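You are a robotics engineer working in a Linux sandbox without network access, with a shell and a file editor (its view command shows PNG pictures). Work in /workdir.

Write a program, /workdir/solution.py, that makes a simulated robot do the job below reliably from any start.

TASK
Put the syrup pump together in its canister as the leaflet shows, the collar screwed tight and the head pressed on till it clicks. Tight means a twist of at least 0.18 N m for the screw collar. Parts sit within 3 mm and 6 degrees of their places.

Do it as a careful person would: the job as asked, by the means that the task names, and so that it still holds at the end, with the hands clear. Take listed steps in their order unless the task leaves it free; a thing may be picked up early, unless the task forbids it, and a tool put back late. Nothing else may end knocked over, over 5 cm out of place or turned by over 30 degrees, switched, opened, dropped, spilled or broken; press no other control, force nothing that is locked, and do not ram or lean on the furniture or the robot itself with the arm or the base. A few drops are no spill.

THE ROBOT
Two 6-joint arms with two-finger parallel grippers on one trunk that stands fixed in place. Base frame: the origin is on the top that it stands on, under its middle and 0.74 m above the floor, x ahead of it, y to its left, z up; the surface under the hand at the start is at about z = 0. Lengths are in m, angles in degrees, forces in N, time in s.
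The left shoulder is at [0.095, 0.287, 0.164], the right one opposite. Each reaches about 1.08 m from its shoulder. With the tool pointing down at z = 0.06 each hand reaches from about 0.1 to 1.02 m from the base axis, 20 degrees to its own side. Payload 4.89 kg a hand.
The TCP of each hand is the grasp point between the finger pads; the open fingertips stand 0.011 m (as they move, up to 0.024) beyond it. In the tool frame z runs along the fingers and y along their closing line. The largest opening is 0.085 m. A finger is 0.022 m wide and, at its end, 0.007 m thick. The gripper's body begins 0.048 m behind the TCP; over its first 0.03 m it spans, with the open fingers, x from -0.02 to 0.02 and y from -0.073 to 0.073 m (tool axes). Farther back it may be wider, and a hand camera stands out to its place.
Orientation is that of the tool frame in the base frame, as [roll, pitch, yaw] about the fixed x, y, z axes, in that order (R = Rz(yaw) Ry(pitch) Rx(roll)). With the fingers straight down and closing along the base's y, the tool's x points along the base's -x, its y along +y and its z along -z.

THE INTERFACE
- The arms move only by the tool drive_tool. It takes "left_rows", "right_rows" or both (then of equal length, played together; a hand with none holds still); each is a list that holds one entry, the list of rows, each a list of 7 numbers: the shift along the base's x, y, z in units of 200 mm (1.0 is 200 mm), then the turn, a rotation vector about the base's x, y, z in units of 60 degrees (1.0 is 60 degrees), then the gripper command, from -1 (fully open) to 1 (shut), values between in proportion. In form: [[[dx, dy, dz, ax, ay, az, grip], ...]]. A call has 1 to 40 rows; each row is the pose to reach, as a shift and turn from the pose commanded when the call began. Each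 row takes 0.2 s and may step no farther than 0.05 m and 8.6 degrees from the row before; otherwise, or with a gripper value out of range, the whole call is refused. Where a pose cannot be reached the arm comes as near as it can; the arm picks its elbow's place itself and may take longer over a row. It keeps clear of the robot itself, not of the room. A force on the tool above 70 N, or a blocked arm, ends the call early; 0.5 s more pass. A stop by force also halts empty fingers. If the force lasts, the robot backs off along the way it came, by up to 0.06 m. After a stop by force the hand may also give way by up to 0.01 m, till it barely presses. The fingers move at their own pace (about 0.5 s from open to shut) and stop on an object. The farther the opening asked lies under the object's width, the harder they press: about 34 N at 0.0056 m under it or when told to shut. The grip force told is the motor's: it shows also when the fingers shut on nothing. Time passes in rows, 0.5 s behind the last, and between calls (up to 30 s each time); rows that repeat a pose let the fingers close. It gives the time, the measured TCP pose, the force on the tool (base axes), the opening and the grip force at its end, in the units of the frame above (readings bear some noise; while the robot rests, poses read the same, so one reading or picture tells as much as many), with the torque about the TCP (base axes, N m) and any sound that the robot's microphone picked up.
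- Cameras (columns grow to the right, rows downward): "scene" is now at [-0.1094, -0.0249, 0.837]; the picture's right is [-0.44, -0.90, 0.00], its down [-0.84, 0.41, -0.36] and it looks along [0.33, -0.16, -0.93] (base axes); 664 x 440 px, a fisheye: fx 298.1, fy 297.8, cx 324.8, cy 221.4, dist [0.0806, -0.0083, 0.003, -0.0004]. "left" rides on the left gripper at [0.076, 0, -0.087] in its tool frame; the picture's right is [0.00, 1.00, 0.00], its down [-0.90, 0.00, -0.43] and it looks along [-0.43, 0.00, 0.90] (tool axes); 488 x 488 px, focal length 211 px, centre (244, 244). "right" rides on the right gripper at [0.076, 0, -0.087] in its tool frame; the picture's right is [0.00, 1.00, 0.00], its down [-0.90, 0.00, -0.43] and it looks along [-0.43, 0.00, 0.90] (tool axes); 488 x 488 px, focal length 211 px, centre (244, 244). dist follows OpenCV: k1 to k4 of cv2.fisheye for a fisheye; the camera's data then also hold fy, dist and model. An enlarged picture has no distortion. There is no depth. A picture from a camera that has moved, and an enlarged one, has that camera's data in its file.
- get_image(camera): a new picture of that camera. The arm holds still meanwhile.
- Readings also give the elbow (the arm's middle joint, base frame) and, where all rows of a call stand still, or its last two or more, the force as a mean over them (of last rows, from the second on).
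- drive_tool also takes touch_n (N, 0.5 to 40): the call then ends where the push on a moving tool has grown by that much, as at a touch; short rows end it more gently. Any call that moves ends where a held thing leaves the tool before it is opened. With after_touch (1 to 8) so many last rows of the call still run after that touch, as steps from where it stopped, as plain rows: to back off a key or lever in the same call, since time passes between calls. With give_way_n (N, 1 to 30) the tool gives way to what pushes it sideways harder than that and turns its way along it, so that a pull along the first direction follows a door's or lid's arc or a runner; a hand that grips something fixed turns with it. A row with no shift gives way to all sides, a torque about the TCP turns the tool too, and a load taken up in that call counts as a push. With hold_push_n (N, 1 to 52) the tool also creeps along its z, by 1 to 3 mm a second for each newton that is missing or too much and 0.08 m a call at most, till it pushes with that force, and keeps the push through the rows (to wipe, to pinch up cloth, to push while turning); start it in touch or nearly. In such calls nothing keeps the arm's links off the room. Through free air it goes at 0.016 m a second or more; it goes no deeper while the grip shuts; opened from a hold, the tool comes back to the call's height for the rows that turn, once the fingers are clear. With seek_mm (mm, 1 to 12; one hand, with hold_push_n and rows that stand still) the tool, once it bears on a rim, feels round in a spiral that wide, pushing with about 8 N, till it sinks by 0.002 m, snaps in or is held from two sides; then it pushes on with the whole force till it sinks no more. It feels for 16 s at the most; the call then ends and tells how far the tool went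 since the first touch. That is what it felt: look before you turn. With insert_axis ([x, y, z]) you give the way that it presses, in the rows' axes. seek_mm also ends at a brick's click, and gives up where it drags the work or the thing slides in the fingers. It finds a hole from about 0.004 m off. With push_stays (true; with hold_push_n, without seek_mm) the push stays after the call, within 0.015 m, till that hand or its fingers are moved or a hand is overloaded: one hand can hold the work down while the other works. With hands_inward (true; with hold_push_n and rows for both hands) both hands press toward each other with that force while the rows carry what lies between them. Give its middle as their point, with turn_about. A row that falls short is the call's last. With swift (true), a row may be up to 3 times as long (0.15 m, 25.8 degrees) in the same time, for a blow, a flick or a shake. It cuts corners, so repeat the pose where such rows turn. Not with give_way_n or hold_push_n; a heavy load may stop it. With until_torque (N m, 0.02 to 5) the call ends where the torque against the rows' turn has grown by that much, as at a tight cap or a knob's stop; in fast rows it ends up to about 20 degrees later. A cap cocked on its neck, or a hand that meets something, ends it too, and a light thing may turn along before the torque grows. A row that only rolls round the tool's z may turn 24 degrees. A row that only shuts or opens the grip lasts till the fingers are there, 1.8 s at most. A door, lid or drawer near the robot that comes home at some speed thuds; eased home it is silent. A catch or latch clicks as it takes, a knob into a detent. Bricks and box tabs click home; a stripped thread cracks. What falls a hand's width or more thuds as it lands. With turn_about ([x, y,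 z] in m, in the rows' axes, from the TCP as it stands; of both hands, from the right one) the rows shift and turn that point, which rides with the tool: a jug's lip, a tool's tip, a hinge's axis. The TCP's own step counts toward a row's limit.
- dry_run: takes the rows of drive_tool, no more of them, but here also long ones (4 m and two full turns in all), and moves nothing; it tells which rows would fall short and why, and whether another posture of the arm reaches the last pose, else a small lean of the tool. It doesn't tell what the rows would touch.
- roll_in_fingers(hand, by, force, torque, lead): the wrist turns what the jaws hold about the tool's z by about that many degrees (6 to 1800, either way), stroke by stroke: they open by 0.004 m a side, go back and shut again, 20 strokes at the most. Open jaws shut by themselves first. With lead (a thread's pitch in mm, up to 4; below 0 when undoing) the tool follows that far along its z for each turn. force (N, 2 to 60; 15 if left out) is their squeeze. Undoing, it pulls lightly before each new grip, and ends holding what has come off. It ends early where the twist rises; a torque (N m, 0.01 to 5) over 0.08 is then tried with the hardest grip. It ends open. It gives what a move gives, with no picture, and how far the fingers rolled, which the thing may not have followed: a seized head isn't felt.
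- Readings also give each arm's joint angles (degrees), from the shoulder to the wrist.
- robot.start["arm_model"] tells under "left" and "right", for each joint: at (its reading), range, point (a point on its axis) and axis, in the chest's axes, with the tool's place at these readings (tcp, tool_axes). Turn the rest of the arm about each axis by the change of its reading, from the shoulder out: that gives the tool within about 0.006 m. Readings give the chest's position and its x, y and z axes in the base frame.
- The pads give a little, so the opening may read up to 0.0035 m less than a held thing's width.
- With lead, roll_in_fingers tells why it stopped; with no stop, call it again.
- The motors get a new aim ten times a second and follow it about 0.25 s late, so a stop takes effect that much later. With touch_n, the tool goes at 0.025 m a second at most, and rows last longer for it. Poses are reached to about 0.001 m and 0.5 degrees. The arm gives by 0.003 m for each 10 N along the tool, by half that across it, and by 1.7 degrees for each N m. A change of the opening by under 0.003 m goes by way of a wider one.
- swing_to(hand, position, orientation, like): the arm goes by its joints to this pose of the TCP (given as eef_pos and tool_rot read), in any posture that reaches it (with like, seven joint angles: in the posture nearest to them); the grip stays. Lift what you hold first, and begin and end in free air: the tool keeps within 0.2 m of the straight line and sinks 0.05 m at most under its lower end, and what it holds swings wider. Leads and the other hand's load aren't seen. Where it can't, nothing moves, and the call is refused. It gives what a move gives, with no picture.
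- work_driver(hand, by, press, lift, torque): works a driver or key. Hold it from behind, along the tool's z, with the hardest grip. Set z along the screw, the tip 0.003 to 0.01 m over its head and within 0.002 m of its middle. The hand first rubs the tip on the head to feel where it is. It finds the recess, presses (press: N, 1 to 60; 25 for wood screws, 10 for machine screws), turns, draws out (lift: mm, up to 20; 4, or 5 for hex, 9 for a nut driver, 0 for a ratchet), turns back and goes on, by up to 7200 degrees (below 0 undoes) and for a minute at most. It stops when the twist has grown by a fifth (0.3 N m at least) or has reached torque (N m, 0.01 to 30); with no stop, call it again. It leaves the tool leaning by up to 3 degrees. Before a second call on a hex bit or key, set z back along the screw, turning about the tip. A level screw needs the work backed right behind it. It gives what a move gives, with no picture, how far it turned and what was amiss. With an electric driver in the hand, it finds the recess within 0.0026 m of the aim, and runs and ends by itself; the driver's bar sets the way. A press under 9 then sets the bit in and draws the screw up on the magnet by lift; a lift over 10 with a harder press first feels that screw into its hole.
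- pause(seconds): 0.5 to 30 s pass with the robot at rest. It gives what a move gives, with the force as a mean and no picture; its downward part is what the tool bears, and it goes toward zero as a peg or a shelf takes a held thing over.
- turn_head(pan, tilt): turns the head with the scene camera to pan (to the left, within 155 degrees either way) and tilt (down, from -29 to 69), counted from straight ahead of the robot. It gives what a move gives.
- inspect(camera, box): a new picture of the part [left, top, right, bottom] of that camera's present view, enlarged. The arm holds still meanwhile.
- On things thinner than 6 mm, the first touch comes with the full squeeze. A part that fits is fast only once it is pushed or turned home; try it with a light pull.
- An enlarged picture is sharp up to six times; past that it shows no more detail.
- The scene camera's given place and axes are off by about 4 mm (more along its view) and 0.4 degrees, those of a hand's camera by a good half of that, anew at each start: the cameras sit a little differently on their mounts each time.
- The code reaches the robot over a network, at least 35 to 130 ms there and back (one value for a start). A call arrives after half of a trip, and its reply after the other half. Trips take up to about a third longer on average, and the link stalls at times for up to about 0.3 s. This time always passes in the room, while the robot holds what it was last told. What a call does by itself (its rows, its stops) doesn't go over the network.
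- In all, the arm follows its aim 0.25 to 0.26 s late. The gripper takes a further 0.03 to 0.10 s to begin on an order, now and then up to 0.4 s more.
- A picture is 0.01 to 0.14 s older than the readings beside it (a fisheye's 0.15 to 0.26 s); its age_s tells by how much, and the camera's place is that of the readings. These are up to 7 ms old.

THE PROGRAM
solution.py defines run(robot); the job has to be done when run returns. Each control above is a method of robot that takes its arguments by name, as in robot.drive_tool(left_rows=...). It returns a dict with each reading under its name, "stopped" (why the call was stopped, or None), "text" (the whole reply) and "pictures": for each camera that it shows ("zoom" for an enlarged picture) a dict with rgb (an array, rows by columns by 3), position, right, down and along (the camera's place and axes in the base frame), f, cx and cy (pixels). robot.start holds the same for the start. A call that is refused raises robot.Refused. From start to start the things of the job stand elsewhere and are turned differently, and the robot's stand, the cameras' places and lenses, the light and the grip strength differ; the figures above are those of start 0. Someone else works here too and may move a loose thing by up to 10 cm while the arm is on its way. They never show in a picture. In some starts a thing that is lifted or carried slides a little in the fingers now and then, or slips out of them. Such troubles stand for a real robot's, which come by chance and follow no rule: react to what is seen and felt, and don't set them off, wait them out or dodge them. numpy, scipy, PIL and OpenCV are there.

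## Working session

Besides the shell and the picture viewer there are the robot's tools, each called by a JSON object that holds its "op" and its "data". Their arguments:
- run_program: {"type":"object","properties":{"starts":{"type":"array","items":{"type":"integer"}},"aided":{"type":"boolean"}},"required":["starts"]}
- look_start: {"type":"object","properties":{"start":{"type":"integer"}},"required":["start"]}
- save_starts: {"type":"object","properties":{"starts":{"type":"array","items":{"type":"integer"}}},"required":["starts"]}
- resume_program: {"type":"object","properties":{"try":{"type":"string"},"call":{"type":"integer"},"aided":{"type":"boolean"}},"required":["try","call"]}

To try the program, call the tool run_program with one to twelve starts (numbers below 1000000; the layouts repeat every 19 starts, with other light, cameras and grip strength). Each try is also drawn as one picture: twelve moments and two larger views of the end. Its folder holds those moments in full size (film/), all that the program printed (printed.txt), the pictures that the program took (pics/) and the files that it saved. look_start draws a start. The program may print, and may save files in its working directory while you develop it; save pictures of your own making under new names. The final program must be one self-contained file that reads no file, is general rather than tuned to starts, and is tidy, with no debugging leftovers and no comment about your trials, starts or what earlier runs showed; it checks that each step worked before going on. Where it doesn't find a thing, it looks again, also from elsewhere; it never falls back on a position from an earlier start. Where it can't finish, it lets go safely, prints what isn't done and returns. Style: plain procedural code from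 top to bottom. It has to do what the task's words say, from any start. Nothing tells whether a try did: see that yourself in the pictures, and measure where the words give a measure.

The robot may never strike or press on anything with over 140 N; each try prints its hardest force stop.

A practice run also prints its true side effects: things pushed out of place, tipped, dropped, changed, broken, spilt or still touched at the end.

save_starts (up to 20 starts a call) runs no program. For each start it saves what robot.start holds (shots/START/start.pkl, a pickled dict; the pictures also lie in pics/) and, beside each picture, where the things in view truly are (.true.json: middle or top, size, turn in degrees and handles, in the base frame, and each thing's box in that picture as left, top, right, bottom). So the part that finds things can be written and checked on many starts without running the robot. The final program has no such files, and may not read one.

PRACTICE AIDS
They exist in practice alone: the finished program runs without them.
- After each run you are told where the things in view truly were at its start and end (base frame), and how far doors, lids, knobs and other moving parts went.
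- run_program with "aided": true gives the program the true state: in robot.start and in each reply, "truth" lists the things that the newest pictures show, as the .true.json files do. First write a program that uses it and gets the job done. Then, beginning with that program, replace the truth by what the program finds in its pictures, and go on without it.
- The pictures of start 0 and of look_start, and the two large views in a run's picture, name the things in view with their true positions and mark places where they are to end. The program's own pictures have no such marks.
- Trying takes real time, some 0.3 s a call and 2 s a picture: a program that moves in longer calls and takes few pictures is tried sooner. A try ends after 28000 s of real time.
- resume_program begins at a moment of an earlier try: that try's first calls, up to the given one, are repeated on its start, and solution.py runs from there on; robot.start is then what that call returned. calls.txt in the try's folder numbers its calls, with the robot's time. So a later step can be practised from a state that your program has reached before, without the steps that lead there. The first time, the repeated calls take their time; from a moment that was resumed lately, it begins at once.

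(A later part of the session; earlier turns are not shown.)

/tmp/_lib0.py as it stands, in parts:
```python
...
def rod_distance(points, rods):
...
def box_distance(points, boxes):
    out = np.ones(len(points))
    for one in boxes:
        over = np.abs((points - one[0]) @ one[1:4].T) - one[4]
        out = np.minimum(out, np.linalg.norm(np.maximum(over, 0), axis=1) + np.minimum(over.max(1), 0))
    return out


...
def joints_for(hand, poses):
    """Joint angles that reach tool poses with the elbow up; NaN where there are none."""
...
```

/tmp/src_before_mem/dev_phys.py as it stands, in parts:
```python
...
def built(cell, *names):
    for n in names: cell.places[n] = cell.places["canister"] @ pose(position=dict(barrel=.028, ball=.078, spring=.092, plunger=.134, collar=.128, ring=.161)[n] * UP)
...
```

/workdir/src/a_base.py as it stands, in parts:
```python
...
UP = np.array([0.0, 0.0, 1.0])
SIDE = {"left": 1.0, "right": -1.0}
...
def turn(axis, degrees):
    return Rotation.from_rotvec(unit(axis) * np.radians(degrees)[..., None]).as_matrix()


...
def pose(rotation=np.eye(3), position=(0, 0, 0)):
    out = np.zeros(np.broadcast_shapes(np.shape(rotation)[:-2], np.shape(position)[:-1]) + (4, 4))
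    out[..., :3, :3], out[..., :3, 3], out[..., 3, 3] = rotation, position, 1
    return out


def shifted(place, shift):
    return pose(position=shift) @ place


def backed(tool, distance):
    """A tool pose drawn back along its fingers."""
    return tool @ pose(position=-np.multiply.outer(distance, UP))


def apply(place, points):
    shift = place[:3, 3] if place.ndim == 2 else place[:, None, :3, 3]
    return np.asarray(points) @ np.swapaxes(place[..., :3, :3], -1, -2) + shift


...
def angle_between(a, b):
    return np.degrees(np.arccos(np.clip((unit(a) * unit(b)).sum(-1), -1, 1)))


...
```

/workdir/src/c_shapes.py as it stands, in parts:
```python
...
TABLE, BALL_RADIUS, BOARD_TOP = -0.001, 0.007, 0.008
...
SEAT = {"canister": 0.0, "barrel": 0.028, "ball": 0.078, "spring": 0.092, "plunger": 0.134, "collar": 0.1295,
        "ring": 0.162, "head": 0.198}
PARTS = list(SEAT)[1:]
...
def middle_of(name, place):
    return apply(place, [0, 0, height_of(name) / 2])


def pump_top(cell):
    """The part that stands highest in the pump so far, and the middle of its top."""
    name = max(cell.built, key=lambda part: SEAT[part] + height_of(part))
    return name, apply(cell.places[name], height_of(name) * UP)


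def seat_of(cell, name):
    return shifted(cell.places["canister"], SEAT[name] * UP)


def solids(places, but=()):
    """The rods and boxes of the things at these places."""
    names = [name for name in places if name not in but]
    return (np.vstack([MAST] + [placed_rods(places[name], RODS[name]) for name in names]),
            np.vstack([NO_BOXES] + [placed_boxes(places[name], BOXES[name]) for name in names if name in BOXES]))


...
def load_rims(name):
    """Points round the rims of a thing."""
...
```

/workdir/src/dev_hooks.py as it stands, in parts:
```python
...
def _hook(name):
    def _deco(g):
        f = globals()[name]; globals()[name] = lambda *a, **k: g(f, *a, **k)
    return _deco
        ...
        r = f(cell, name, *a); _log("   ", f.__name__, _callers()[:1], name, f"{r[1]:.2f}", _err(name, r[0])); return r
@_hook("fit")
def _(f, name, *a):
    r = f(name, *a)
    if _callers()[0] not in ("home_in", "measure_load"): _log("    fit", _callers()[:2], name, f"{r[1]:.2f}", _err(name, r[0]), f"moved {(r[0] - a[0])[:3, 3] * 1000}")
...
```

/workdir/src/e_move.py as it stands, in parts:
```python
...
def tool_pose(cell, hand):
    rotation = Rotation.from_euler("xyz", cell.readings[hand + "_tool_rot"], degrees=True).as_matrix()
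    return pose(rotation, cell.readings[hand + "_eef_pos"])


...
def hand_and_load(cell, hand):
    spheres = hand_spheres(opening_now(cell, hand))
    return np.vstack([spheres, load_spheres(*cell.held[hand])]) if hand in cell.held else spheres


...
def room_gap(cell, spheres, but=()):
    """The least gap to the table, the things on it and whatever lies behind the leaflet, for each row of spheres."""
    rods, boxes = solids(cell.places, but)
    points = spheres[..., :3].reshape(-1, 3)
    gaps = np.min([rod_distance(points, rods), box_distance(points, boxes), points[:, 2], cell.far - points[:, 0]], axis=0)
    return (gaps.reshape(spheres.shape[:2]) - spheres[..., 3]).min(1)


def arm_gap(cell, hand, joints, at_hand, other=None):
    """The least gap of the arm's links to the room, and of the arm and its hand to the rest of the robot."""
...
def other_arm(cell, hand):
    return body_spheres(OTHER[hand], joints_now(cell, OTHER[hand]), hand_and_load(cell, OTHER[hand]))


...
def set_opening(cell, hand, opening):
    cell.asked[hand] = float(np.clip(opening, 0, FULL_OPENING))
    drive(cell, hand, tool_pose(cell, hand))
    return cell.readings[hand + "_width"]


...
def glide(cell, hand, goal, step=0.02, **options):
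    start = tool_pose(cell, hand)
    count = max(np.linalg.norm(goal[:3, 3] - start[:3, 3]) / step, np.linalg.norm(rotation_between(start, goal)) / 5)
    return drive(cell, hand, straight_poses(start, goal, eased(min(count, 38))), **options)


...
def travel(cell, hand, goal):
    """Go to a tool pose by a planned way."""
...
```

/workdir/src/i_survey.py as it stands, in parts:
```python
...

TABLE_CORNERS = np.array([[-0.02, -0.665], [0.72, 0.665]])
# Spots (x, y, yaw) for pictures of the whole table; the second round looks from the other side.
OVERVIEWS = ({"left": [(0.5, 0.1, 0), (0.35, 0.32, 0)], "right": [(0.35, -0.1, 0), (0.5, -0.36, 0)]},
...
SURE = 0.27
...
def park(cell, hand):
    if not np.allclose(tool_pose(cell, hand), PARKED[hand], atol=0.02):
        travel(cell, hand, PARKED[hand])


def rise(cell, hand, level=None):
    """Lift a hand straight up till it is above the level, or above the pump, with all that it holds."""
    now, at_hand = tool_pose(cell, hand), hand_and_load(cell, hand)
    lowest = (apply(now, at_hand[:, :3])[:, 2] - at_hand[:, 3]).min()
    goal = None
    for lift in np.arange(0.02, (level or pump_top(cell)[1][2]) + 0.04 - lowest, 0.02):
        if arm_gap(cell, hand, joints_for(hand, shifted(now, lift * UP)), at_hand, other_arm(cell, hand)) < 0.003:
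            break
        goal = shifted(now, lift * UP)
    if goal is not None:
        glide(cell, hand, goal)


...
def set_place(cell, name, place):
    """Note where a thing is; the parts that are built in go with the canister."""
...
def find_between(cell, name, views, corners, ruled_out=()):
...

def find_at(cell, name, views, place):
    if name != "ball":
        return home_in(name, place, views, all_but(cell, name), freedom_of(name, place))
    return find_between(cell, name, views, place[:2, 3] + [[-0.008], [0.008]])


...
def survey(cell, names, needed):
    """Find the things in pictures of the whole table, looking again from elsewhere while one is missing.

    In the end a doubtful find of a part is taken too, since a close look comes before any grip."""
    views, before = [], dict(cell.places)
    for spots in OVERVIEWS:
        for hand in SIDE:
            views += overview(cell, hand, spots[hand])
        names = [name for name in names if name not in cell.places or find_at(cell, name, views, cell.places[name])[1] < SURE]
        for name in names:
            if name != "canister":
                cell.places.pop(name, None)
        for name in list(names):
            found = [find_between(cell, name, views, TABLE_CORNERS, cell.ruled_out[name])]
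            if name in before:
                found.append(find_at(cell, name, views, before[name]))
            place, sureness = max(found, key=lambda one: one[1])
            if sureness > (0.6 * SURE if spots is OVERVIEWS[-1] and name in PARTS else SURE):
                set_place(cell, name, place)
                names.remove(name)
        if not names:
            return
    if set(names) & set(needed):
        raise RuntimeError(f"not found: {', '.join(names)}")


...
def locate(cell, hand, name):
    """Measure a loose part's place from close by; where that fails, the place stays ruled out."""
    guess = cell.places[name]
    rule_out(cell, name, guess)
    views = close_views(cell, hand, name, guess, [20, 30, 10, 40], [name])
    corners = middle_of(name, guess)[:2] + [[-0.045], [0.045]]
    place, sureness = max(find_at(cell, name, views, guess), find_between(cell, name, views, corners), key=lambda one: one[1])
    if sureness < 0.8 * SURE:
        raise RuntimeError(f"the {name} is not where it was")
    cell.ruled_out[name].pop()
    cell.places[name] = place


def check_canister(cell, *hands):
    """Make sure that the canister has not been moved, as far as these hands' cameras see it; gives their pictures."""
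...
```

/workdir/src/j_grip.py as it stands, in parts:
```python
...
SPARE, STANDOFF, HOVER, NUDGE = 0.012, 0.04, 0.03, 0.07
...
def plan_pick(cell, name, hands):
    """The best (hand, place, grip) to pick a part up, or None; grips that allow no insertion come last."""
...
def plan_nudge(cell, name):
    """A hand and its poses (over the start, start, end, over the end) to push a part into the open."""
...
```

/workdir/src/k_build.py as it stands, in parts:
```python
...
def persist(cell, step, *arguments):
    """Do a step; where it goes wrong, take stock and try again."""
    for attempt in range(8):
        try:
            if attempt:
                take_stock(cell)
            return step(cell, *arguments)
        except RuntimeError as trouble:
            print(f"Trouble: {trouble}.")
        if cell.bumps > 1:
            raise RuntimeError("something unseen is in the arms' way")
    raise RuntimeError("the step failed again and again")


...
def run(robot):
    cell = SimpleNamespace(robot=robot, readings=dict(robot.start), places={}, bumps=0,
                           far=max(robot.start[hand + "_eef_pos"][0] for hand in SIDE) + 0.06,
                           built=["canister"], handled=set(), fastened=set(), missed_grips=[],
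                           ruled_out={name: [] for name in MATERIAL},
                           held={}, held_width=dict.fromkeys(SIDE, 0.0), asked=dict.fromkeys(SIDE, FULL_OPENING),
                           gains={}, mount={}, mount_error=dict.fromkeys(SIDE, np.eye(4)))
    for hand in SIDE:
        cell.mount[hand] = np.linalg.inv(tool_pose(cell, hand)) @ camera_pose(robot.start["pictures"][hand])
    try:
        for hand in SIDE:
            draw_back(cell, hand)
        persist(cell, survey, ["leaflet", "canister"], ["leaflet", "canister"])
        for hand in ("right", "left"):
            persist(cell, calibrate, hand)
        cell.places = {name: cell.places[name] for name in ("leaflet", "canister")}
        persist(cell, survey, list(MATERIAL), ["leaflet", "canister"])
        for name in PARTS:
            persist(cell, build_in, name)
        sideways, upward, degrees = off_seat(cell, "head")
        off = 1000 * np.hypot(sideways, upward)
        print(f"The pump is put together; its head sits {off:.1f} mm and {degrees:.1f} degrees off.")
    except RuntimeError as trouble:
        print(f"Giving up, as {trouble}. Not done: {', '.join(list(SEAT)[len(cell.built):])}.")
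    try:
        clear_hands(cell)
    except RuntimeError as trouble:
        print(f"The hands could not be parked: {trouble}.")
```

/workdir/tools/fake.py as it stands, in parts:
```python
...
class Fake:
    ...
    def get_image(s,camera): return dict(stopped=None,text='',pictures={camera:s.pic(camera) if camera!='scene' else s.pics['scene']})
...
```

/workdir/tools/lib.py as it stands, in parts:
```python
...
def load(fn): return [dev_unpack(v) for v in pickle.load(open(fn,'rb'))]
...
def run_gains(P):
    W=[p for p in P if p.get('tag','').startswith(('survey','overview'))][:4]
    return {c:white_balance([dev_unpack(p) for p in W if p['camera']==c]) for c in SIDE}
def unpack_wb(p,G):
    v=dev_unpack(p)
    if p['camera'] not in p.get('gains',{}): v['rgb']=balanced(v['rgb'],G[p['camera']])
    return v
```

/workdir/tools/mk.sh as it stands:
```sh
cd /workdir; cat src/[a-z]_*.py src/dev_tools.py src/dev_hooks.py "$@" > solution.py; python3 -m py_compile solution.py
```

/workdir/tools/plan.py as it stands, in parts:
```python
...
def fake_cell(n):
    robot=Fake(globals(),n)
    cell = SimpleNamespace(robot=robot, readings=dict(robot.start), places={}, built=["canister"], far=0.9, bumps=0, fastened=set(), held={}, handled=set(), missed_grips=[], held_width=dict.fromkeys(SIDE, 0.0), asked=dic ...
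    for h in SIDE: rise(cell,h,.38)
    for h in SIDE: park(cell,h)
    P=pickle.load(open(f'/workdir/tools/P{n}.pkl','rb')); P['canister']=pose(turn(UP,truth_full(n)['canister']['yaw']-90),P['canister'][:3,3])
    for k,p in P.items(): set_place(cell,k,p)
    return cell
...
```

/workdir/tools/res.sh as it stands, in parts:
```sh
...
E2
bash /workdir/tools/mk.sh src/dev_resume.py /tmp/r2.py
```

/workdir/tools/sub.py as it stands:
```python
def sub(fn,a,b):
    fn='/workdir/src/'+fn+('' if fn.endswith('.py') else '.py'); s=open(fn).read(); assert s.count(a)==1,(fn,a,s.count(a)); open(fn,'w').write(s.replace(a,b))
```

View /tmp/m.png

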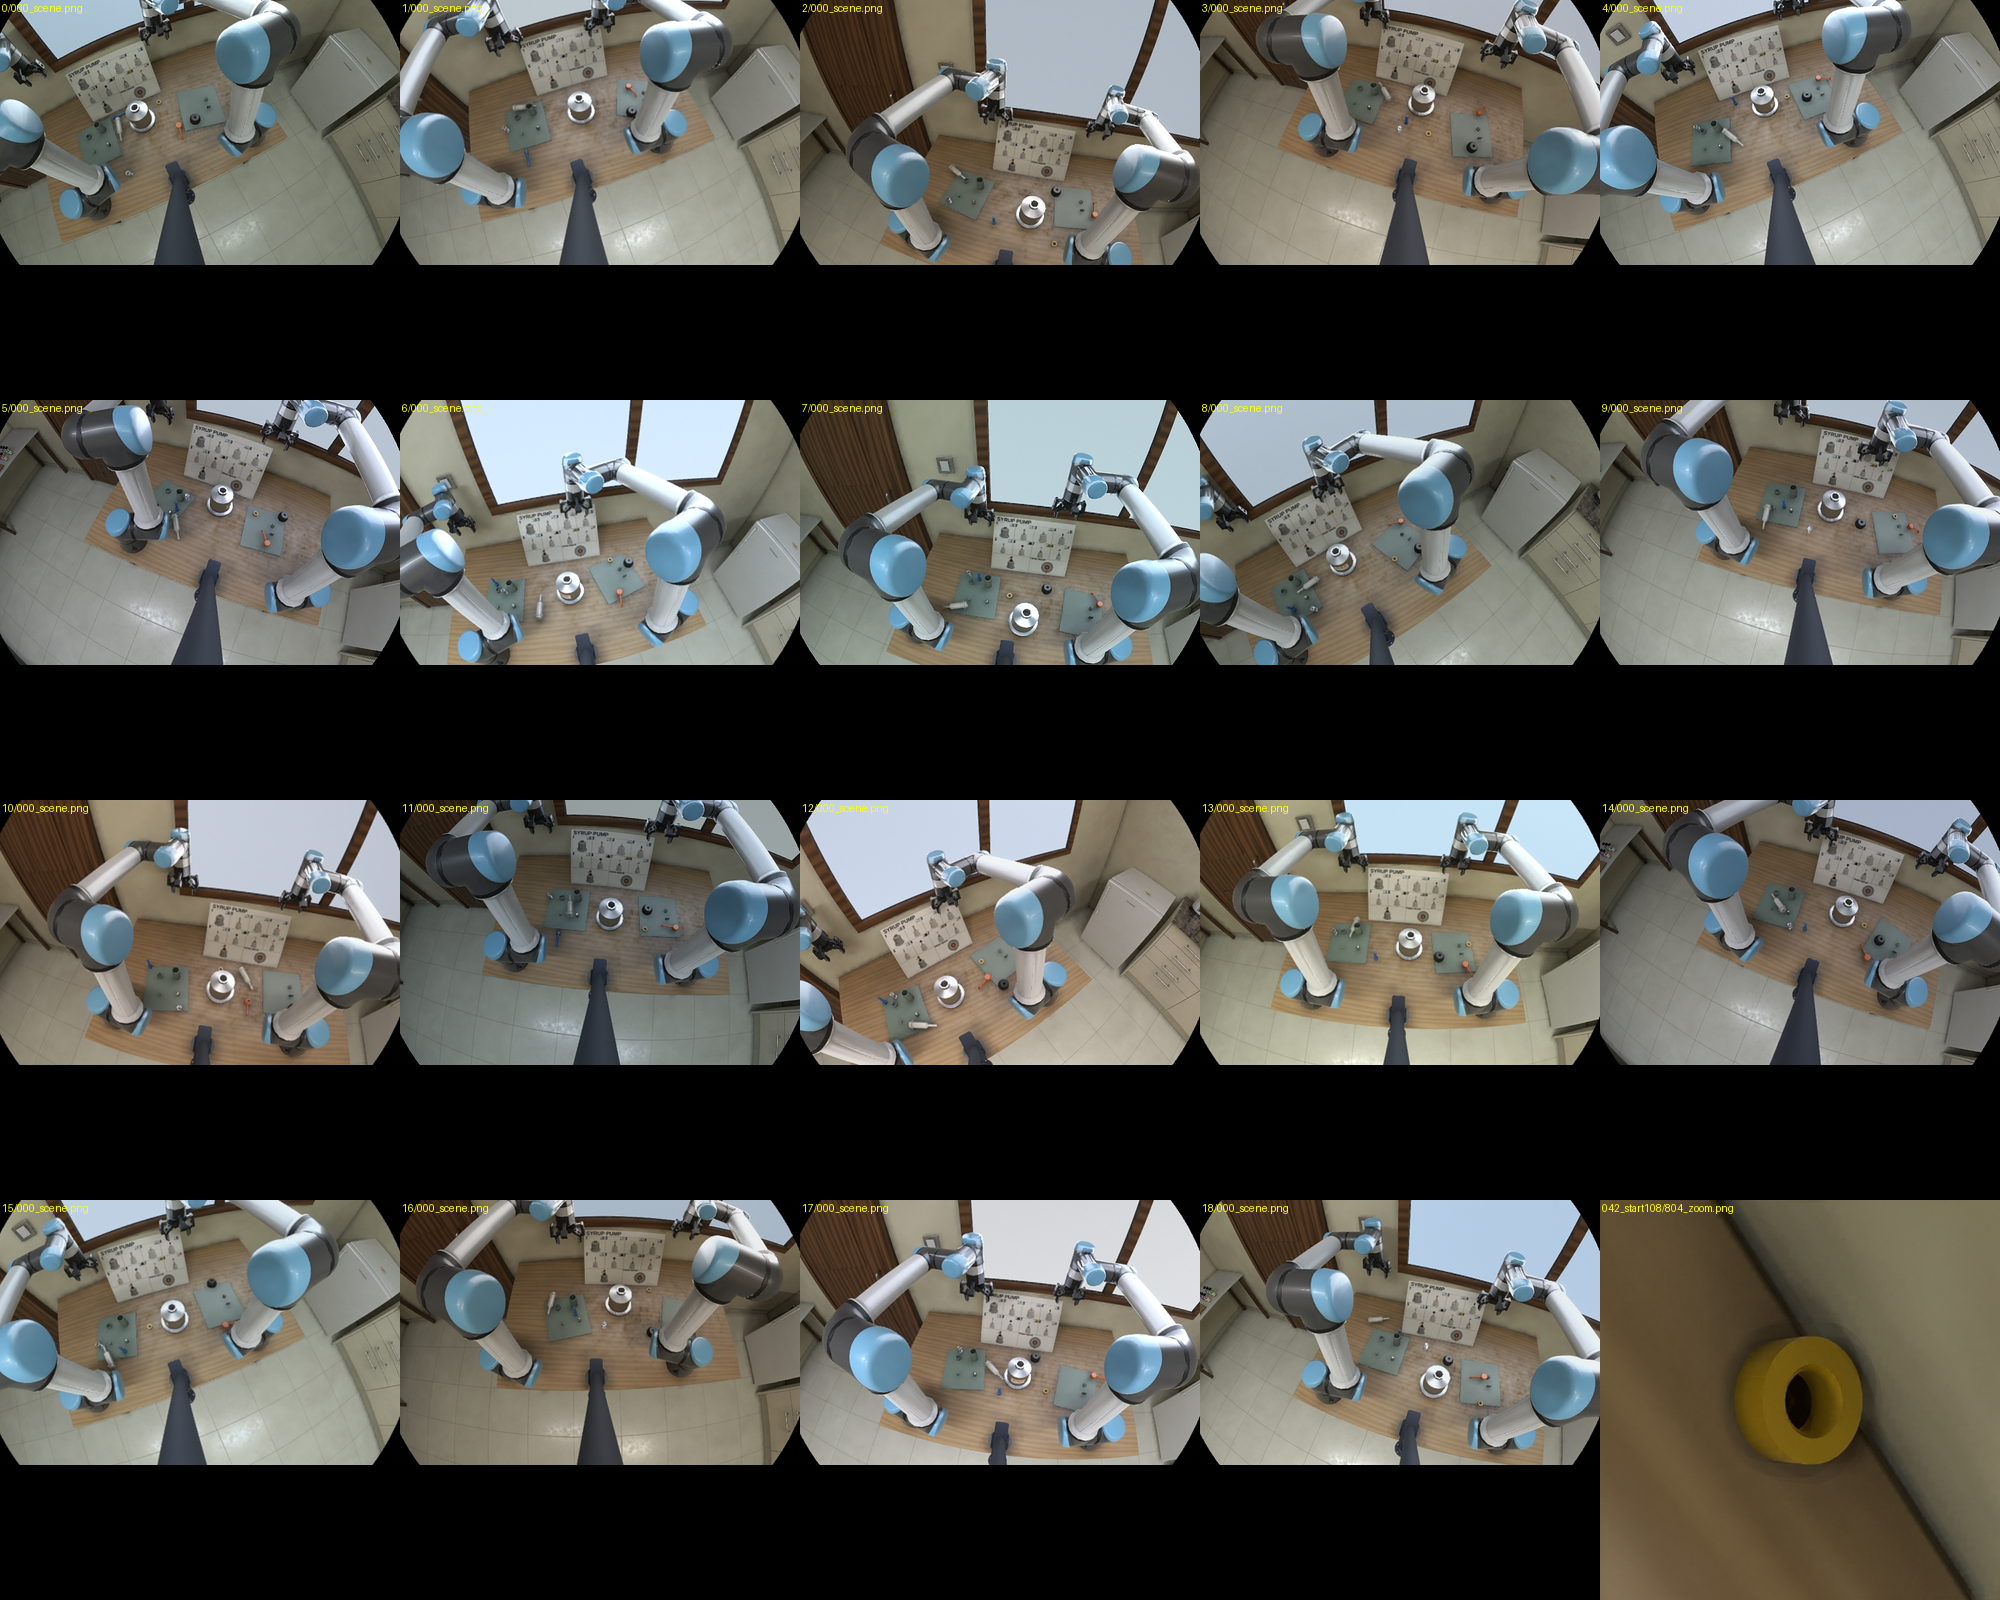

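```bash
cd /workdir; python3 - <<'E'
exec(open('tools/sub.py').read())
sub('e_move','''    """The least gap to the table, the things on it and whatever lies behind the leaflet, for each row of spheres."""
    rods, boxes = solids(cell.places, but)
    points = spheres[..., :3].reshape(-1, 3)
    gaps = np.min([rod_distance(points, rods), box_distance(points, boxes), points[:, 2], cell.far - points[:, 0]], axis=0)
''','''    """The least gap to the table, the things on it and whatever lies behind the leaflet, for each row of spheres.

    Low over the table the room is known to be free as far back as a part has been seen to lie."""
    rods, boxes = solids(cell.places, but)
    points = spheres[..., :3].reshape(-1, 3)
    back = np.where(points[:, 2] < 0.25, max(cell.far, cell.farthest_part), cell.far)
    gaps = np.min([rod_distance(points, rods), box_distance(points, boxes), points[:, 2], back - points[:, 0]], axis=0)
''')
sub('i_survey','''    """Lift a hand straight up till it is above the level, or above the pump, with all that it holds."""
    now, at_hand = tool_pose(cell, hand), hand_and_load(cell, hand)
    lowest = (apply(now, at_hand[:, :3])[:, 2] - at_hand[:, 3]).min()
    goal = None
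    for lift in np.arange(0.02, (level or pump_top(cell)[1][2]) + 0.04 - lowest, 0.02):
        if arm_gap(cell, hand, joints_for(hand, shifted(now, lift * UP)), at_hand, other_arm(cell, hand)) < 0.003:
            break
        goal = shifted(now, lift * UP)
''','''    """Lift a hand, with all that it holds, above the level or the pump and away from the back of the table."""
    now, at_hand = tool_pose(cell, hand), hand_and_load(cell, hand)
    x, _, z = apply(now, at_hand[:, :3]).T
    lowest, retreat = (z - at_hand[:, 3]).min(), max((x + at_hand[:, 3]).max() - cell.far, 0)
    goal = None
    for lift in np.arange(0.02, (level or pump_top(cell)[1][2]) + 0.04 - lowest, 0.02):
        higher = shifted(now, [-retreat, 0, lift])
        if arm_gap(cell, hand, joints_for(hand, higher), at_hand, other_arm(cell, hand)) < 0.003:
            break
        goal = higher
''')
sub('i_survey','''TABLE_CORNERS = np.array([[-0.02, -0.665], [0.72, 0.665]])
''','')
sub('i_survey','''def find_at(cell, name, views, place):''','''def find_on_table(cell, name, views):
    corners = np.array([[-0.02, -0.665], [cell.far + 0.06 if name in PARTS else 0.72, 0.665]])
    return find_between(cell, name, views, corners, cell.ruled_out[name])


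def find_at(cell, name, views, place):''')
sub('i_survey','''[find_between(cell, name, views, TABLE_CORNERS, cell.ruled_out[name])]''','''[find_on_table(cell, name, views)]''')
sub('i_survey','''    cell.ruled_out[name].pop()
    cell.places[name] = place
''','''    cell.ruled_out[name].pop()
    cell.places[name] = place
    if sureness > 1.3 * SURE:
        cell.farthest_part = max(cell.farthest_part, apply(place, load_rims(name))[:, 0].max() + 0.001)
''')
sub('k_build','''places={}, bumps=0,''','''places={}, bumps=0, farthest_part=0.0,''')
sub('dev_resume','bumps=0,','bumps=0, farthest_part=0.0,')
E
sed -i 's/bumps=0/bumps=0, farthest_part=0.0, gains={}, ruled_out={n:[] for n in MATERIAL}/' tools/plan.py; sed -i 's/bumps=0/bumps=0, farthest_part=0.0, ruled_out={n:[] for n in MATERIAL}/' tools/replay.py; cat tools/resurv.py tools/ressum.py tools/drops.py tools/all.sh; nproc
```

```text
# all recorded surveys: true find and best false find (true one masked)
exec(open('/workdir/tools/lib.py').read())
for fn in sys.argv[1:]:
    P=pickle.load(open(fn,'rb')); W=[p for p in P if p['tag'].startswith('survey') and 'truth' in p]
    groups=[]
    for p in W:
        if groups and p['n']-groups[-1][-1]['n']<14: groups[-1].append(p)
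        else: groups.append([p])
    for g in groups[1:4]:
        V=[dev_unpack(p) for p in g[:4]]; p=g[min(3,len(g)-1)]; T=p['truth']
        cell=SimpleNamespace(places={},held={},built=p['built']); out=[]
        for name in MATERIAL:
            if name in cell.built[1:] and name!='ball' or name in [h[0] for h in p['held'].values()]: continue
            q,s=find_between(cell,name,V,TABLE_CORNERS)
            if name in cell.built[1:]: out.append(f"noball {s:.2f}"); continue
            e=np.linalg.norm((apply(q,[.029*(name=='head'),0,height_of(name)/2])-T[name]['centre'])[:2])*1000 if name in T and q is not None else -1
            f=find_between(cell,name,V,TABLE_CORNERS,load_spheres(name,q)[:,:3])[1] if name in SEAT and q is not None and name!='canister' else 0
            if s>SURE: set_place(cell,name,q)
            out.append(f"{name.split()[0]} {s:.2f} {e:.0f} {f:.2f}")
        print(fn.split('/')[-2],p['n'],'|',' | '.join(out),flush=True)
import collections,numpy as np
D=collections.defaultdict(list)
for l in open('/tmp/resurv.txt'):
    h,*r=l.split('|')
    for x in r:
        x=x.split(); D[x[0]].append((*map(float,x[1:]),h.strip()))
for k,v in D.items():
    if k=='noball': print(k,sorted(v)[::-1][:5]); continue
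    print(k,len(v),'low',[(a,d) for a,b,c,d in sorted(v)[:3]],'err',[(b,d) for a,b,c,d in v if b>(9 if k=='leaflet' else 4)][:4],'false',[(c,d) for a,b,c,d in sorted(v,key=lambda t:-t[2])[:3]])
import sys; sys.path.insert(0,'/workdir/tools'); from plan import *
def cases(n, per=3):
    rng=np.random.default_rng(n); cell=fake_cell(n)
    for name in list(SEAT)[1:]:
        home=cell.places.pop(name); can=cell.places['canister'][:3,3]; k=0
        while k<per:
            tilts={'head':(0,82,180,-82),'barrel':(85,),'plunger':(95,),'spring':(0,90,90)}.get(name,RESTING_TILTS.get(name,[0]))
            tilt=rng.choice(tilts); r=turn(UP,rng.uniform(0,360))@turn([1,0,0],tilt)
            xy=(can+rng.uniform(0,1)*(home[:3,3]-can))[:2]+rng.normal(0,.07,2)
            m=floor_grid([xy[0]],[xy[1]],solids(cell.places))[0,0]; rims=load_rims(name)
            p=pose(r,m-[*(r@probes(name).mean(0))[:2],(rims@r[2]).min()])
            pts=np.vstack([apply(p,rims),apply(p,probes(name))]); rods,boxes=solids(cell.places)
            if min(rod_distance(pts,rods).min(),box_distance(pts,boxes).min())<-.0005 or xy[0]>cell.far-.14 or xy[0]<.06: continue
            if name=='ball' or tilt%180 and name!='head':
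                d=turn(UP,rng.uniform(0,360))[:,0] if name=='ball' else unit(np.cross(r[:,2],UP))*rng.choice([-1,1])
                for _ in range(int(rng.uniform(0,60))):
                    q=pts+.001*d
                    if min(rod_distance(q,rods).min(),box_distance(q,boxes).min())<-.0003: break
                    pts=q; p=shifted(p,.001*d)
                if floor_grid(*middle_of(name,p)[:2,None],solids(cell.places))[0,0,2]!=m[2]: continue
            k+=1; cell.places[name]=p; cell.held={}
            yield cell,name,tilt,p
        cell.built.append(name); cell.places[name]=seat_of(cell,name)
def outcome(cell,name):
    try: h,p,g=plan_pick(cell,name,SIDE)
    except RuntimeError: return 'NOGRIP'
    ih=held_as(name,g,np.linalg.inv(g.tool))
    if plan_insertion(cell,h,name,ih,g.width) is not None: return 'direct'
    cell.held[h]=(name,ih); cell.readings[h+'_width']=g.width; q=cell.places.pop(name); r=plan_handover(cell,h); cell.held={}; cell.places[name]=q
    return 'handover' if r else f'NOHANDOVER {h} tilt {g.tilt} w {g.width}'
if __name__=='__main__':
  for n in map(int,sys.argv[1:]):
    for i,(cell,name,tilt,p) in enumerate(cases(n)):
        m=middle_of(name,p)
        print(n,i,name,tilt,outcome(cell,name),m[:2]*1000,f"from can {1000*np.linalg.norm((m-cell.places['canister'][:3,3])[:2]):.0f}",flush=True)
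export OMP_NUM_THREADS=1 OPENBLAS_NUM_THREADS=1; (python3 $1 0 1 2 3 4 5 6 7 8 9 > /tmp/o1 2>&1 &  python3 $1 10 11 12 13 14 15 16 17 18 > /tmp/o2 2>&1; wait); cat /tmp/o1 /tmp/o2
2
```

```bash
cd /workdir; cat > /tmp/strip.py <<'E'
exec(open('/workdir/tools/lib.py').read())
for fn in sys.argv[1:]:
    P=pickle.load(open(fn,'rb')); W=[p for p in P if p['tag'].startswith(('survey','overview'))]
    G=run_gains(P); g=W[4:8]; V=[unpack_wb(p,G) for p in g]
    pl=[p for p in P if p['n']>g[-1]['n']][0]['places']
    cell=SimpleNamespace(places=pl,held={},built=['canister'],far=pl['leaflet'][0,3]+.08); out=[]
    for name in PARTS:
        q,s=find_between(cell,name,V,np.array([[.6,-.665],[cell.far+.06,.665]]))
        out.append(f"{name} {s:.2f}"+(f" {q[:2,3]*1000}" if s>.15 else ""))
    print(fn.split('/')[-2],' | '.join(out),flush=True)
E
cat > /tmp/wall.py <<'E'
import sys; sys.path.insert(0,'/workdir/tools'); from plan import *
for n in map(int,sys.argv[1:]):
    rng=np.random.default_rng(n); cell=fake_cell(n)
    for name in PARTS:
        for tilt in {'barrel':(85,),'ball':(0,),'spring':(90,),'plunger':(95,),'collar':(0,90),'ring':(0,90),'head':()}[name]:
            r=turn(UP,rng.uniform(0,360))@turn([1,0,0],tilt); rims=load_rims(name)@r.T
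            p=pose(r,[cell.far+rng.uniform(.02,.06)-rims[:,0].max(),rng.choice([-1,1])*rng.uniform(.42,.58),TABLE-rims[:,2].min()])
            cell.places[name]=p; cell.farthest_part=apply(p,load_rims(name))[:,0].max()+.001
            plan=plan_pick(cell,name,SIDE); o='NOGRIP'
            if plan:
                h,q,g=plan; T=q@g.tool; o=f'{h} tilt {g.tilt} lean {angle_between(T[:3,2],-UP):.0f}'
                try:
                    set_opening(cell,h,g.width+SPARE); travel(cell,h,backed(T,STANDOFF)); glide(cell,h,shifted(T,.03*UP)); rise(cell,h); o+=f' risen {tool_pose(cell,h)[:3,3]*1000}'; park(cell,h)
                except RuntimeError as e: o+=' '+str(e)
            else:
                try: plan_nudge(cell,name); o='nudge'
                except RuntimeError: pass
            print(n,name,tilt,middle_of(name,p)*1000,r[:,2]*10,o,flush=True)
        cell.built.append(name); cell.places[name]=seat_of(cell,name)
E
export OMP_NUM_THREADS=1 OPENBLAS_NUM_THREADS=1; (timeout 560 python3 /tmp/wall.py 13 4 9 > /tmp/o1 2>&1 & timeout 560 python3 /tmp/strip.py runs/041_*/views.pkl runs/038_*/views.pkl runs/037_*/views.pkl > /tmp/o2 2>&1; wait); cat /tmp/o1 /tmp/o2
```

```text
13 barrel 85 [ 692.  -504.6   15.1] [-7.5 -6.6  0.9] right tilt -75 lean 14 risen [ 627.9 -526.2  201.4]
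13 ball 0 [739.4 518.2   6. ] [ 0.  0. 10.] nudge
13 spring 90 [ 734.6 -486.8    9. ] [  0.2 -10.    0. ] nudge
13 plunger 95 [673.3 475.4   8.2] [-9.2 -3.9 -0.9] left tilt 75 lean 20 risen [654.1 474.2 218.4]
13 collar 0 [698.3 438.7  15.5] [ 0.  0. 10.] left tilt -30 lean 30 risen [661.3 441.1 256.2]
13 collar 90 [702.8 453.3  25.7] [-9.2 -3.9  0. ] left tilt 45 lean 45 risen [656.  450.2 268.1]
13 ring 0 [ 734.8 -537.9    6. ] [ 0.  0. 10.] right tilt -45 lean 45 risen [ 665.1 -537.9  257.9]
13 ring 90 [696.5 508.8  12. ] [ -0.5 -10.    0. ] nudge
4 barrel 85 [708.5 372.3  15.1] [-3.5 -9.3  0.9] left tilt 90 lean 21 risen [652.2 344.2 200.9]
4 ball 0 [722.8 548.3   6. ] [ 0.  0. 10.] nudge
4 spring 90 [ 726.3 -573.9    9. ] [ 8.9 -4.6  0. ] right tilt 60 lean 30 risen [ 666.7 -566.2  217.9]
4 plunger 95 [720.8 583.7   8.2] [ 1.4  9.9 -0.9] nudge
4 collar 0 [702.9 568.6  15.5] [ 0.  0. 10.] left tilt -30 lean 30 risen [667.4 571.  256.2]
4 collar 90 [715.9 525.5  25.7] [ 9.  -4.4  0. ] left tilt -120 lean 30 risen [662.1 531.8 249.1]
4 ring 0 [ 728.4 -499.7    6. ] [ 0.  0. 10.] right tilt -30 lean 30 risen [ 673.8 -499.5  257.1]
4 ring 90 [ 721.5 -566.4   12. ] [ 0.4 10.   0. ] nudge
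9 barrel 85 [ 694.5 -588.8   15.1] [-7.3 -6.8  0.9] right tilt 75 lean 10 risen [ 663.1 -613.   201.6]
9 ball 0 [762.  557.7   6. ] [ 0.  0. 10.] nudge
9 spring 90 [714.4 479.3   9. ] [-4.9 -8.7  0. ] nudge
9 plunger 95 [ 712.6 -587.6    8.2] [ 4.  -9.1 -0.9] right tilt -135 lean 41 risen [ 675.6 -553.9  218.5]
9 collar 0 [737.2 532.9  15.5] [ 0.  0. 10.] left tilt -30 lean 30 risen [684.9 535.3 256.2]
9 collar 90 [ 740.5 -459.7   25.7] [9.5 3.  0. ] right tilt -120 lean 30 risen [ 684.  -464.1  249.1]
9 ring 0 [ 758.9 -561.3    6. ] [ 0.  0. 10.] right tilt -45 lean 45 risen [ 688.4 -561.6  257.9]
9 ring 90 [746.  502.7  12. ] [-5.2 -8.5  0. ] nudge
041_start57 barrel 0.07 | ball 0.05 | spring 0.08 | plunger 0.00 | collar 0.05 | ring 0.10 | head 0.00
041_start58 barrel 0.00 | ball 0.09 | spring 0.13 | plunger 0.00 | collar 0.16 [754.3 104.8] | ring 0.00 | head 0.10
041_start60 barrel 0.08 | ball 0.07 | spring 0.08 | plunger 0.00 | collar 0.19 [748.  310.2] | ring 0.00 | head 0.00
041_start66 barrel 0.06 | ball 0.07 | spring 0.12 | plunger 0.00 | collar 0.05 | ring 0.00 | head 0.14
041_start67 barrel 0.04 | ball 0.06 | spring 0.09 | plunger 0.00 | collar 0.05 | ring 0.00 | head 0.12
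041_start69 barrel 0.09 | ball 0.08 | spring 0.10 | plunger 0.00 | collar 0.07 | ring 0.10 | head 0.08
038_start47 barrel 0.14 | ball 0.06 | spring 0.09 | plunger 0.00 | collar 0.05 | ring 0.00 | head 0.12
038_start52 barrel 0.05 | ball 0.08 | spring 0.09 | plunger 0.00 | collar 0.04 | ring 0.00 | head 0.10
038_start53 barrel 0.09 | ball 0.07 | spring 0.10 | plunger 0.00 | collar 0.09 | ring 0.04 | head 0.18 [706.1 622.4]
038_start54 barrel 0.05 | ball 0.04 | spring 0.10 | plunger 0.00 | collar 0.18 [706.7 567.7] | ring 0.00 | head 0.11
038_start55 barrel 0.05 | ball 0.08 | spring 0.11 | plunger 0.00 | collar 0.13 | ring 0.00 | head 0.11
038_start56 barrel 0.07 | ball 0.08 | spring 0.10 | plunger 0.00 | collar 0.09 | ring 0.00 | head 0.09
037_start46 barrel 0.10 | ball 0.05 | spring 0.07 | plunger 0.00 | collar 0.07 | ring 0.00 | head 0.08
037_start47 barrel 0.18 [ 875.6 -583.7] | ball 0.21 [ 710. -514.] | spring 0.10 | plunger 0.00 | collar 0.08 | ring 0.00 | head 0.12
037_start48 barrel 0.05 | ball 0.06 | spring 0.09 | plunger 0.00 | collar 0.09 | ring 0.00 | head 0.09
037_start49 barrel 0.06 | ball 0.07 | spring 0.10 | plunger 0.00 | collar 0.18 [759.8 238. ] | ring 0.00 | head 0.13
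037_start50 barrel 0.08 | ball 0.06 | spring 0.11 | plunger 0.00 | collar 0.06 | ring 0.04 | head 0.09
037_start51 barrel 0.05 | ball 0.15 [598.5 647. ] | spring 0.10 | plunger 0.00 | collar 0.09 | ring 0.00 | head 0.12
```

```bash
cd /workdir; grep pause runs/042_start108/calls.txt; cat > /tmp/r4.py <<'E'
_old_persist = persist
def persist(cell, step, *a):
    if a and a[0] in ("barrel", "ball", "spring", "plunger", "collar"): return
    if a and isinstance(a[0], list) and "ring" in a[0]:
        cell.built = list(SEAT)[:6]; cell.fastened.add("collar"); set_place(cell, "canister", cell.places["canister"])
        a = ([n for n in a[0] if n not in cell.built[1:]], a[1])
    return _old_persist(cell, step, *a)
class _Robot:
    def __init__(self, robot): self._r = robot; self.start = dict(robot.start); self.start["pictures"] = {h: robot.get_image(camera=h)["pictures"][h] for h in SIDE}
    def __getattr__(self, k): return getattr(self._r, k)
_old_run = run
def run(robot): _old_run(_Robot(robot))
_db = draw_back
def draw_back(cell, hand): cell.far = .66; _db(cell, hand)
E
bash tools/mk.sh /tmp/r4.py; cp /tmp/r4.py src/dev_midway.py; grep -h "eef_pos" /dev/null; python3 - <<'E'
import pickle
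print([round(max(pickle.load(open(f'/workdir/shots/{n}/start.pkl','rb'))[h+'_eef_pos'][0] for h in ('left','right')),3) for n in range(19)])
E
```

```text
226 431.0 s pause
327 581.0 s pause
445 897.7 s pause
489 1000.6 s pause
533 1104.9 s pause
577 1208.6 s pause
621 1312.2 s pause
665 1415.8 s pause
709 1520.3 s pause
[0.636, 0.588, 0.646, 0.631, 0.631, 0.619, 0.621, 0.578, 0.638, 0.562, 0.605, 0.642, 0.618, 0.642, 0.61, 0.549, 0.628, 0.594, 0.63]
```

{"op": "resume_program", "data": {"try": "042_start108", "call": 445, "aided": true}}

```text
start 108: the program crashed; ended at 1097 s after 113 calls; force stops 0; side effects: pump ring is still touched; picture: runs/043_start108/film.png
truly, at the start (base frame, m): syrup canister middle [0.347, -0.041, 0.072], turned 15.0 degrees; pump barrel middle [0.452, 0.269, 0.022], turned 178.0 degrees; steel spring middle [0.41, 0.372, 0.029], turned -155.0 degrees; pump plunger middle [0.279, 0.125, 0.038], turned -166.0 degrees; portion ring middle [0.379, -0.367, 0.015], turned -117.0 degrees; screw collar middle [0.297, -0.196, 0.025], turned 104.0 degrees; pump head middle [0.231, -0.341, 0.023], turned -64.0 degrees; parts board middle [0.366, 0.285, 0.042], turned -90.0 degrees; leaflet middle [0.607, -0.018, 0.133], turned -92.0 degrees; parts board middle [0.338, -0.278, 0.017], turned -87.0 degrees
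truly, at the end (base frame, m): syrup canister middle [0.347, -0.042, 0.072], turned 15.0 degrees; pump barrel middle [0.346, -0.041, 0.093], turned 110.0 degrees; pump plunger middle [0.346, -0.041, 0.172], turned -74.0 degrees; portion ring middle [0.347, -0.043, 0.247], turned -112.0 degrees; screw collar middle [0.347, -0.042, 0.146], turned 147.0 degrees; pump head middle [0.231, -0.341, 0.023], turned -64.0 degrees; leaflet middle [0.607, -0.018, 0.133], turned -92.0 degrees; parts board middle [0.366, 0.285, 0.042], turned -90.0 degrees; parts board middle [0.338, -0.278, 0.017], turned -87.0 degrees
bot_link.py", line 74, in <module>
  File "solution.py", line 2039, in run
    def run(robot): _old_run(_Robot(robot))
                    ~~~~~~~~^^^^^^^^^^^^^^^
  File "solution.py", line 1946, in <lambda>
    f = globals()[name]; globals()[name] = lambda *a, **k: g(f, *a, **k)
                                                           ~^^^^^^^^^^^^
  File "solution.py", line 2025, in _
    try: f(robot)
         ~^^^^^^^
  File "solution.py", line 1893, in run
    persist(cell, build_in, name)
    ~~~~~~~^^^^^^^^^^^^^^^^^^^^^^
  File "solution.py", line 2034, in persist
    return _old_persist(cell, step, *a)
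  File "solution.py", line 1858, in persist
    return step(cell, *arguments)
  File "solution.py", line 1946, in <lambda>
    f = globals()[name]; globals()[name] = lambda *a, **k: g(f, *a, **k)
                                                           ~^^^^^^^^^^^^
  File "solution.py", line 2016, in _
    try: r = f(*a, **k)
             ~^^^^^^^^^
  File "solution.py", line 1820, in build_in
    hand = put_in(cell)
  File "solution.py", line 1946, in <lambda>
    f = globals()[name]; globals()[name] = lambda *a, **k: g(f, *a, **k)
                                                           ~^^^^^^^^^^^^
  File "solution.py", line 2016, in _
    try: r = f(*a, **k)
             ~^^^^^^^^^
  File "solution.py", line 1714, in put_in
    if lower_in(cell, hand):
       ~~~~~~~~^^^^^^^^^^^^
  File "solution.py", line 1946, in <lambda>
    f = globals()[name]; globals()[name] = lambda *a, **k: g(f, *a, **k)
                                                           ~^^^^^^^^^^^^
  File "solution.py", line 2005, in _
    r = f(cell, hand); _log("    lowered", r, (tool_pose(cell, hand) @ cell.held[hand][1])[:3, 3] * 1000, cell.readings[hand + "_force"]); return r
  File "solution.py", line 1661, in lower_in
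    place, _ = fit(target, cell.places[target], views, all_but(cell, target), reaches=[0.004, 0.002, 0.001, 0.001],
               ~~~^^^^^^^^^^^^^^^^^^^^^^^^^^^^^^^^^^^^^^^^^^^^^^^^^^^^^^^^^^^^^^^^^^^^^^^^^^^^^^^^^^^^^^^^^^^^^^^^^
                   freedom=[0.002, 0.002, 0.001, 1, 1, 1])
                   ^^^^^^^^^^^^^^^^^^^^^^^^^^^^^^^^^^^^^^^
  File "solution.py", line 1946, in <lambda>
    f = globals()[name]; globals()[name] = lambda *a, **k: g(f, *a, **k)
                                                           ~^^^^^^^^^^^^
TypeError: _() got an unexpected keyword argument 'reaches'
```

```bash
cd /workdir; python3 - <<'E'
exec(open('tools/sub.py').read())
sub('dev_hooks','''@_hook("fit")
def _(f, name, *a):
    r = f(name, *a)''','''@_hook("fit")
def _(f, name, *a, **k):
    r = f(name, *a, **k)''')
sub('k_build','''        except RuntimeError as trouble:
            print(f"Trouble: {trouble}.")''','''        except (RuntimeError, ValueError, cv2.error) as trouble:
            print(f"Trouble: {trouble}.")''')
E
bash tools/mk.sh /tmp/r4.py
```

```text
(no output)
```

{"op": "resume_program", "data": {"try": "042_start108", "call": 445, "aided": true}}

```text
start 108: the program ran to its end; ended at 1590 s after 594 calls; force stops 0; side effects: none; picture: runs/044_start108/film.png
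truly, at the start (base frame, m): syrup canister middle [0.347, -0.041, 0.072], turned 15.0 degrees; pump barrel middle [0.452, 0.269, 0.022], turned 178.0 degrees; steel spring middle [0.41, 0.372, 0.029], turned -155.0 degrees; pump plunger middle [0.279, 0.125, 0.038], turned -166.0 degrees; portion ring middle [0.379, -0.367, 0.015], turned -117.0 degrees; screw collar middle [0.297, -0.196, 0.025], turned 104.0 degrees; pump head middle [0.231, -0.341, 0.023], turned -64.0 degrees; parts board middle [0.366, 0.285, 0.042], turned -90.0 degrees; leaflet middle [0.607, -0.018, 0.133], turned -92.0 degrees; parts board middle [0.338, -0.278, 0.017], turned -87.0 degrees
truly, at the end (base frame, m): syrup canister middle [0.347, -0.042, 0.072], turned 15.0 degrees; pump plunger middle [0.346, -0.041, 0.172], turned -74.0 degrees; screw collar middle [0.347, -0.042, 0.146], turned 147.0 degrees; pump head middle [0.231, -0.341, 0.023], turned -64.0 degrees
Trouble: the ring slipped out of the fingers.
Trouble: the ring was not found.
Trouble: the ring was not found.
Trouble: the ring was not found.
Trouble: the ring was not found.
Trouble: the ring was not found.
Trouble: the ring was not found.
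Trouble: the ring was not found.
Giving up, as the step failed again and again. Not done: ring, head.
```

```bash
cd /workdir; grep -vE "find_at \['survey'\] (leaflet|canister|tube|pin|head)" runs/044_start108/log.txt | sed -n 12,62p | cut -c1-190
```

```text
  86  1009     find_between ['find_on_table'] ring 0.76 at [ 735.2 -537.     1.7] tilt 1.5 err [ 1.2 -2.  -5.3] ttilt 180
  86  1009 build_in ring
  86  1009 pick_up ring
  86  1009     plan None
  91  1050     find_at ['locate'] ring 0.85 at [ 733.9 -534.9    6.2] tilt 0.5 err [-0.1  0.1 -0.8] ttilt 180
  91  1050     find_between ['locate'] ring 0.85 at [ 733.9 -534.9    6.2] tilt 0.6 err [-0.1  0.1 -0.8] ttilt 180
  92  1050     plan ('right', -30, 3.0)
  92  1050 take_hold right ring
  95  1076     find_at ['take_hold'] ring 0.93 at [ 734.6 -535.     5.3] tilt 0.1 err [ 0.6 -0.  -1.7] ttilt 180
 104  1087     shut 0.0259 37.4 [0.1, -0.2, 0.3]
 106  1092   ! ['rise'] ['heard: thud']
 106  1092   TROUBLE the ring slipped out of the fingers ['pick_up', 'rise', 'glide', 'drive', 'call']
 106  1092 take_stock
 107  1093   ! ['take_stock'] ['heard: thud']
 109  1096 survey
 139  1117     find_between ['find_on_table'] ring 0.04 at [ 197.4 -356.1    4.1] tilt 16.0 err [-297.6   13.9  657.1] ttilt 90
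 171  1151     find_between ['find_on_table'] ring 0.00 None
 171  1151 look_at_pump right ring
 177  1162     fit ['check_canister', 'look_at_pump'] canister 0.82 at [346.3 -42.   70.4] tilt 0.0 err [-0.7 -0.  -1.6] ttilt 0 dyaw 75.0 moved [ 0.4 -0.8 -0.1]
 177  1162     home_in ring 0.05 at [346.7 -42.7 160.5] tilt 1.9 err [-148.3  327.3  813.5] ttilt 90
 177  1162     home_in ring 0.05 at [350.2 -42.9 193. ] tilt 3.5 err [-144.8  327.1  846. ] ttilt 90
 177  1162 build_in ring
 177  1162 pick_up ring
 177  1162   TROUBLE the ring was not found ['pick_up']
 177  1162 take_stock
 178  1164 survey
 208  1187     find_between ['find_on_table'] ring 0.04 at [ 210.5 -369.     7.9] tilt 14.5 err [-284.5    1.   660.9] ttilt 90
 240  1221     find_between ['find_on_table'] ring 0.00 None
 240  1221 look_at_pump right ring
 246  1232     fit ['check_canister', 'look_at_pump'] canister 0.82 at [346.4 -41.5  70.3] tilt 0.0 err [-0.6  0.5 -1.7] ttilt 0 dyaw 75.0 moved [ 0.1  0.5 -0.2]
 246  1232     home_in ring 0.05 at [346.2 -42.3 160.3] tilt 0.6 err [-148.8  327.7  813.3] ttilt 90
 246  1232     home_in ring 0.05 at [348.8 -42.2 192.7] tilt 5.5 err [-146.2  327.8  845.7] ttilt 90
 246  1232 build_in ring
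 246  1232 pick_up ring
 246  1232   TROUBLE the ring was not found ['pick_up']
 246  1232 take_stock
 247  1234 survey
 277  1257     find_between ['find_on_table'] ring 0.03 at [ 197.7 -355.3    4.1] tilt 19.7 err [-297.3   14.7  657.1] ttilt 90
 309  1292     find_between ['find_on_table'] ring 0.00 None
 309  1292 look_at_pump right ring
 315  1303     fit ['check_canister', 'look_at_pump'] canister 0.83 at [346.2 -41.9  70.4] tilt 0.0 err [-0.8  0.1 -1.6] ttilt 0 dyaw 75.0 moved [-0.2 -0.3 -0.1]
 315  1303     home_in ring 0.05 at [347.1 -40.5 159.2] tilt 3.0 err [-147.9  329.5  812.2] ttilt 90
 315  1303     home_in ring 0.05 at [349.8 -42.8 192.2] tilt 4.5 err [-145.2  327.2  845.2] ttilt 90
 315  1303 build_in ring
 315  1303 pick_up ring
 315  1303   TROUBLE the ring was not found ['pick_up']
 315  1303 take_stock
 316  1305 survey
 346  1328     find_between ['find_on_table'] ring 0.00 None
 378  1363     find_between ['find_on_table'] ring 0.00 None
 378  1363 look_at_pump right ring
```

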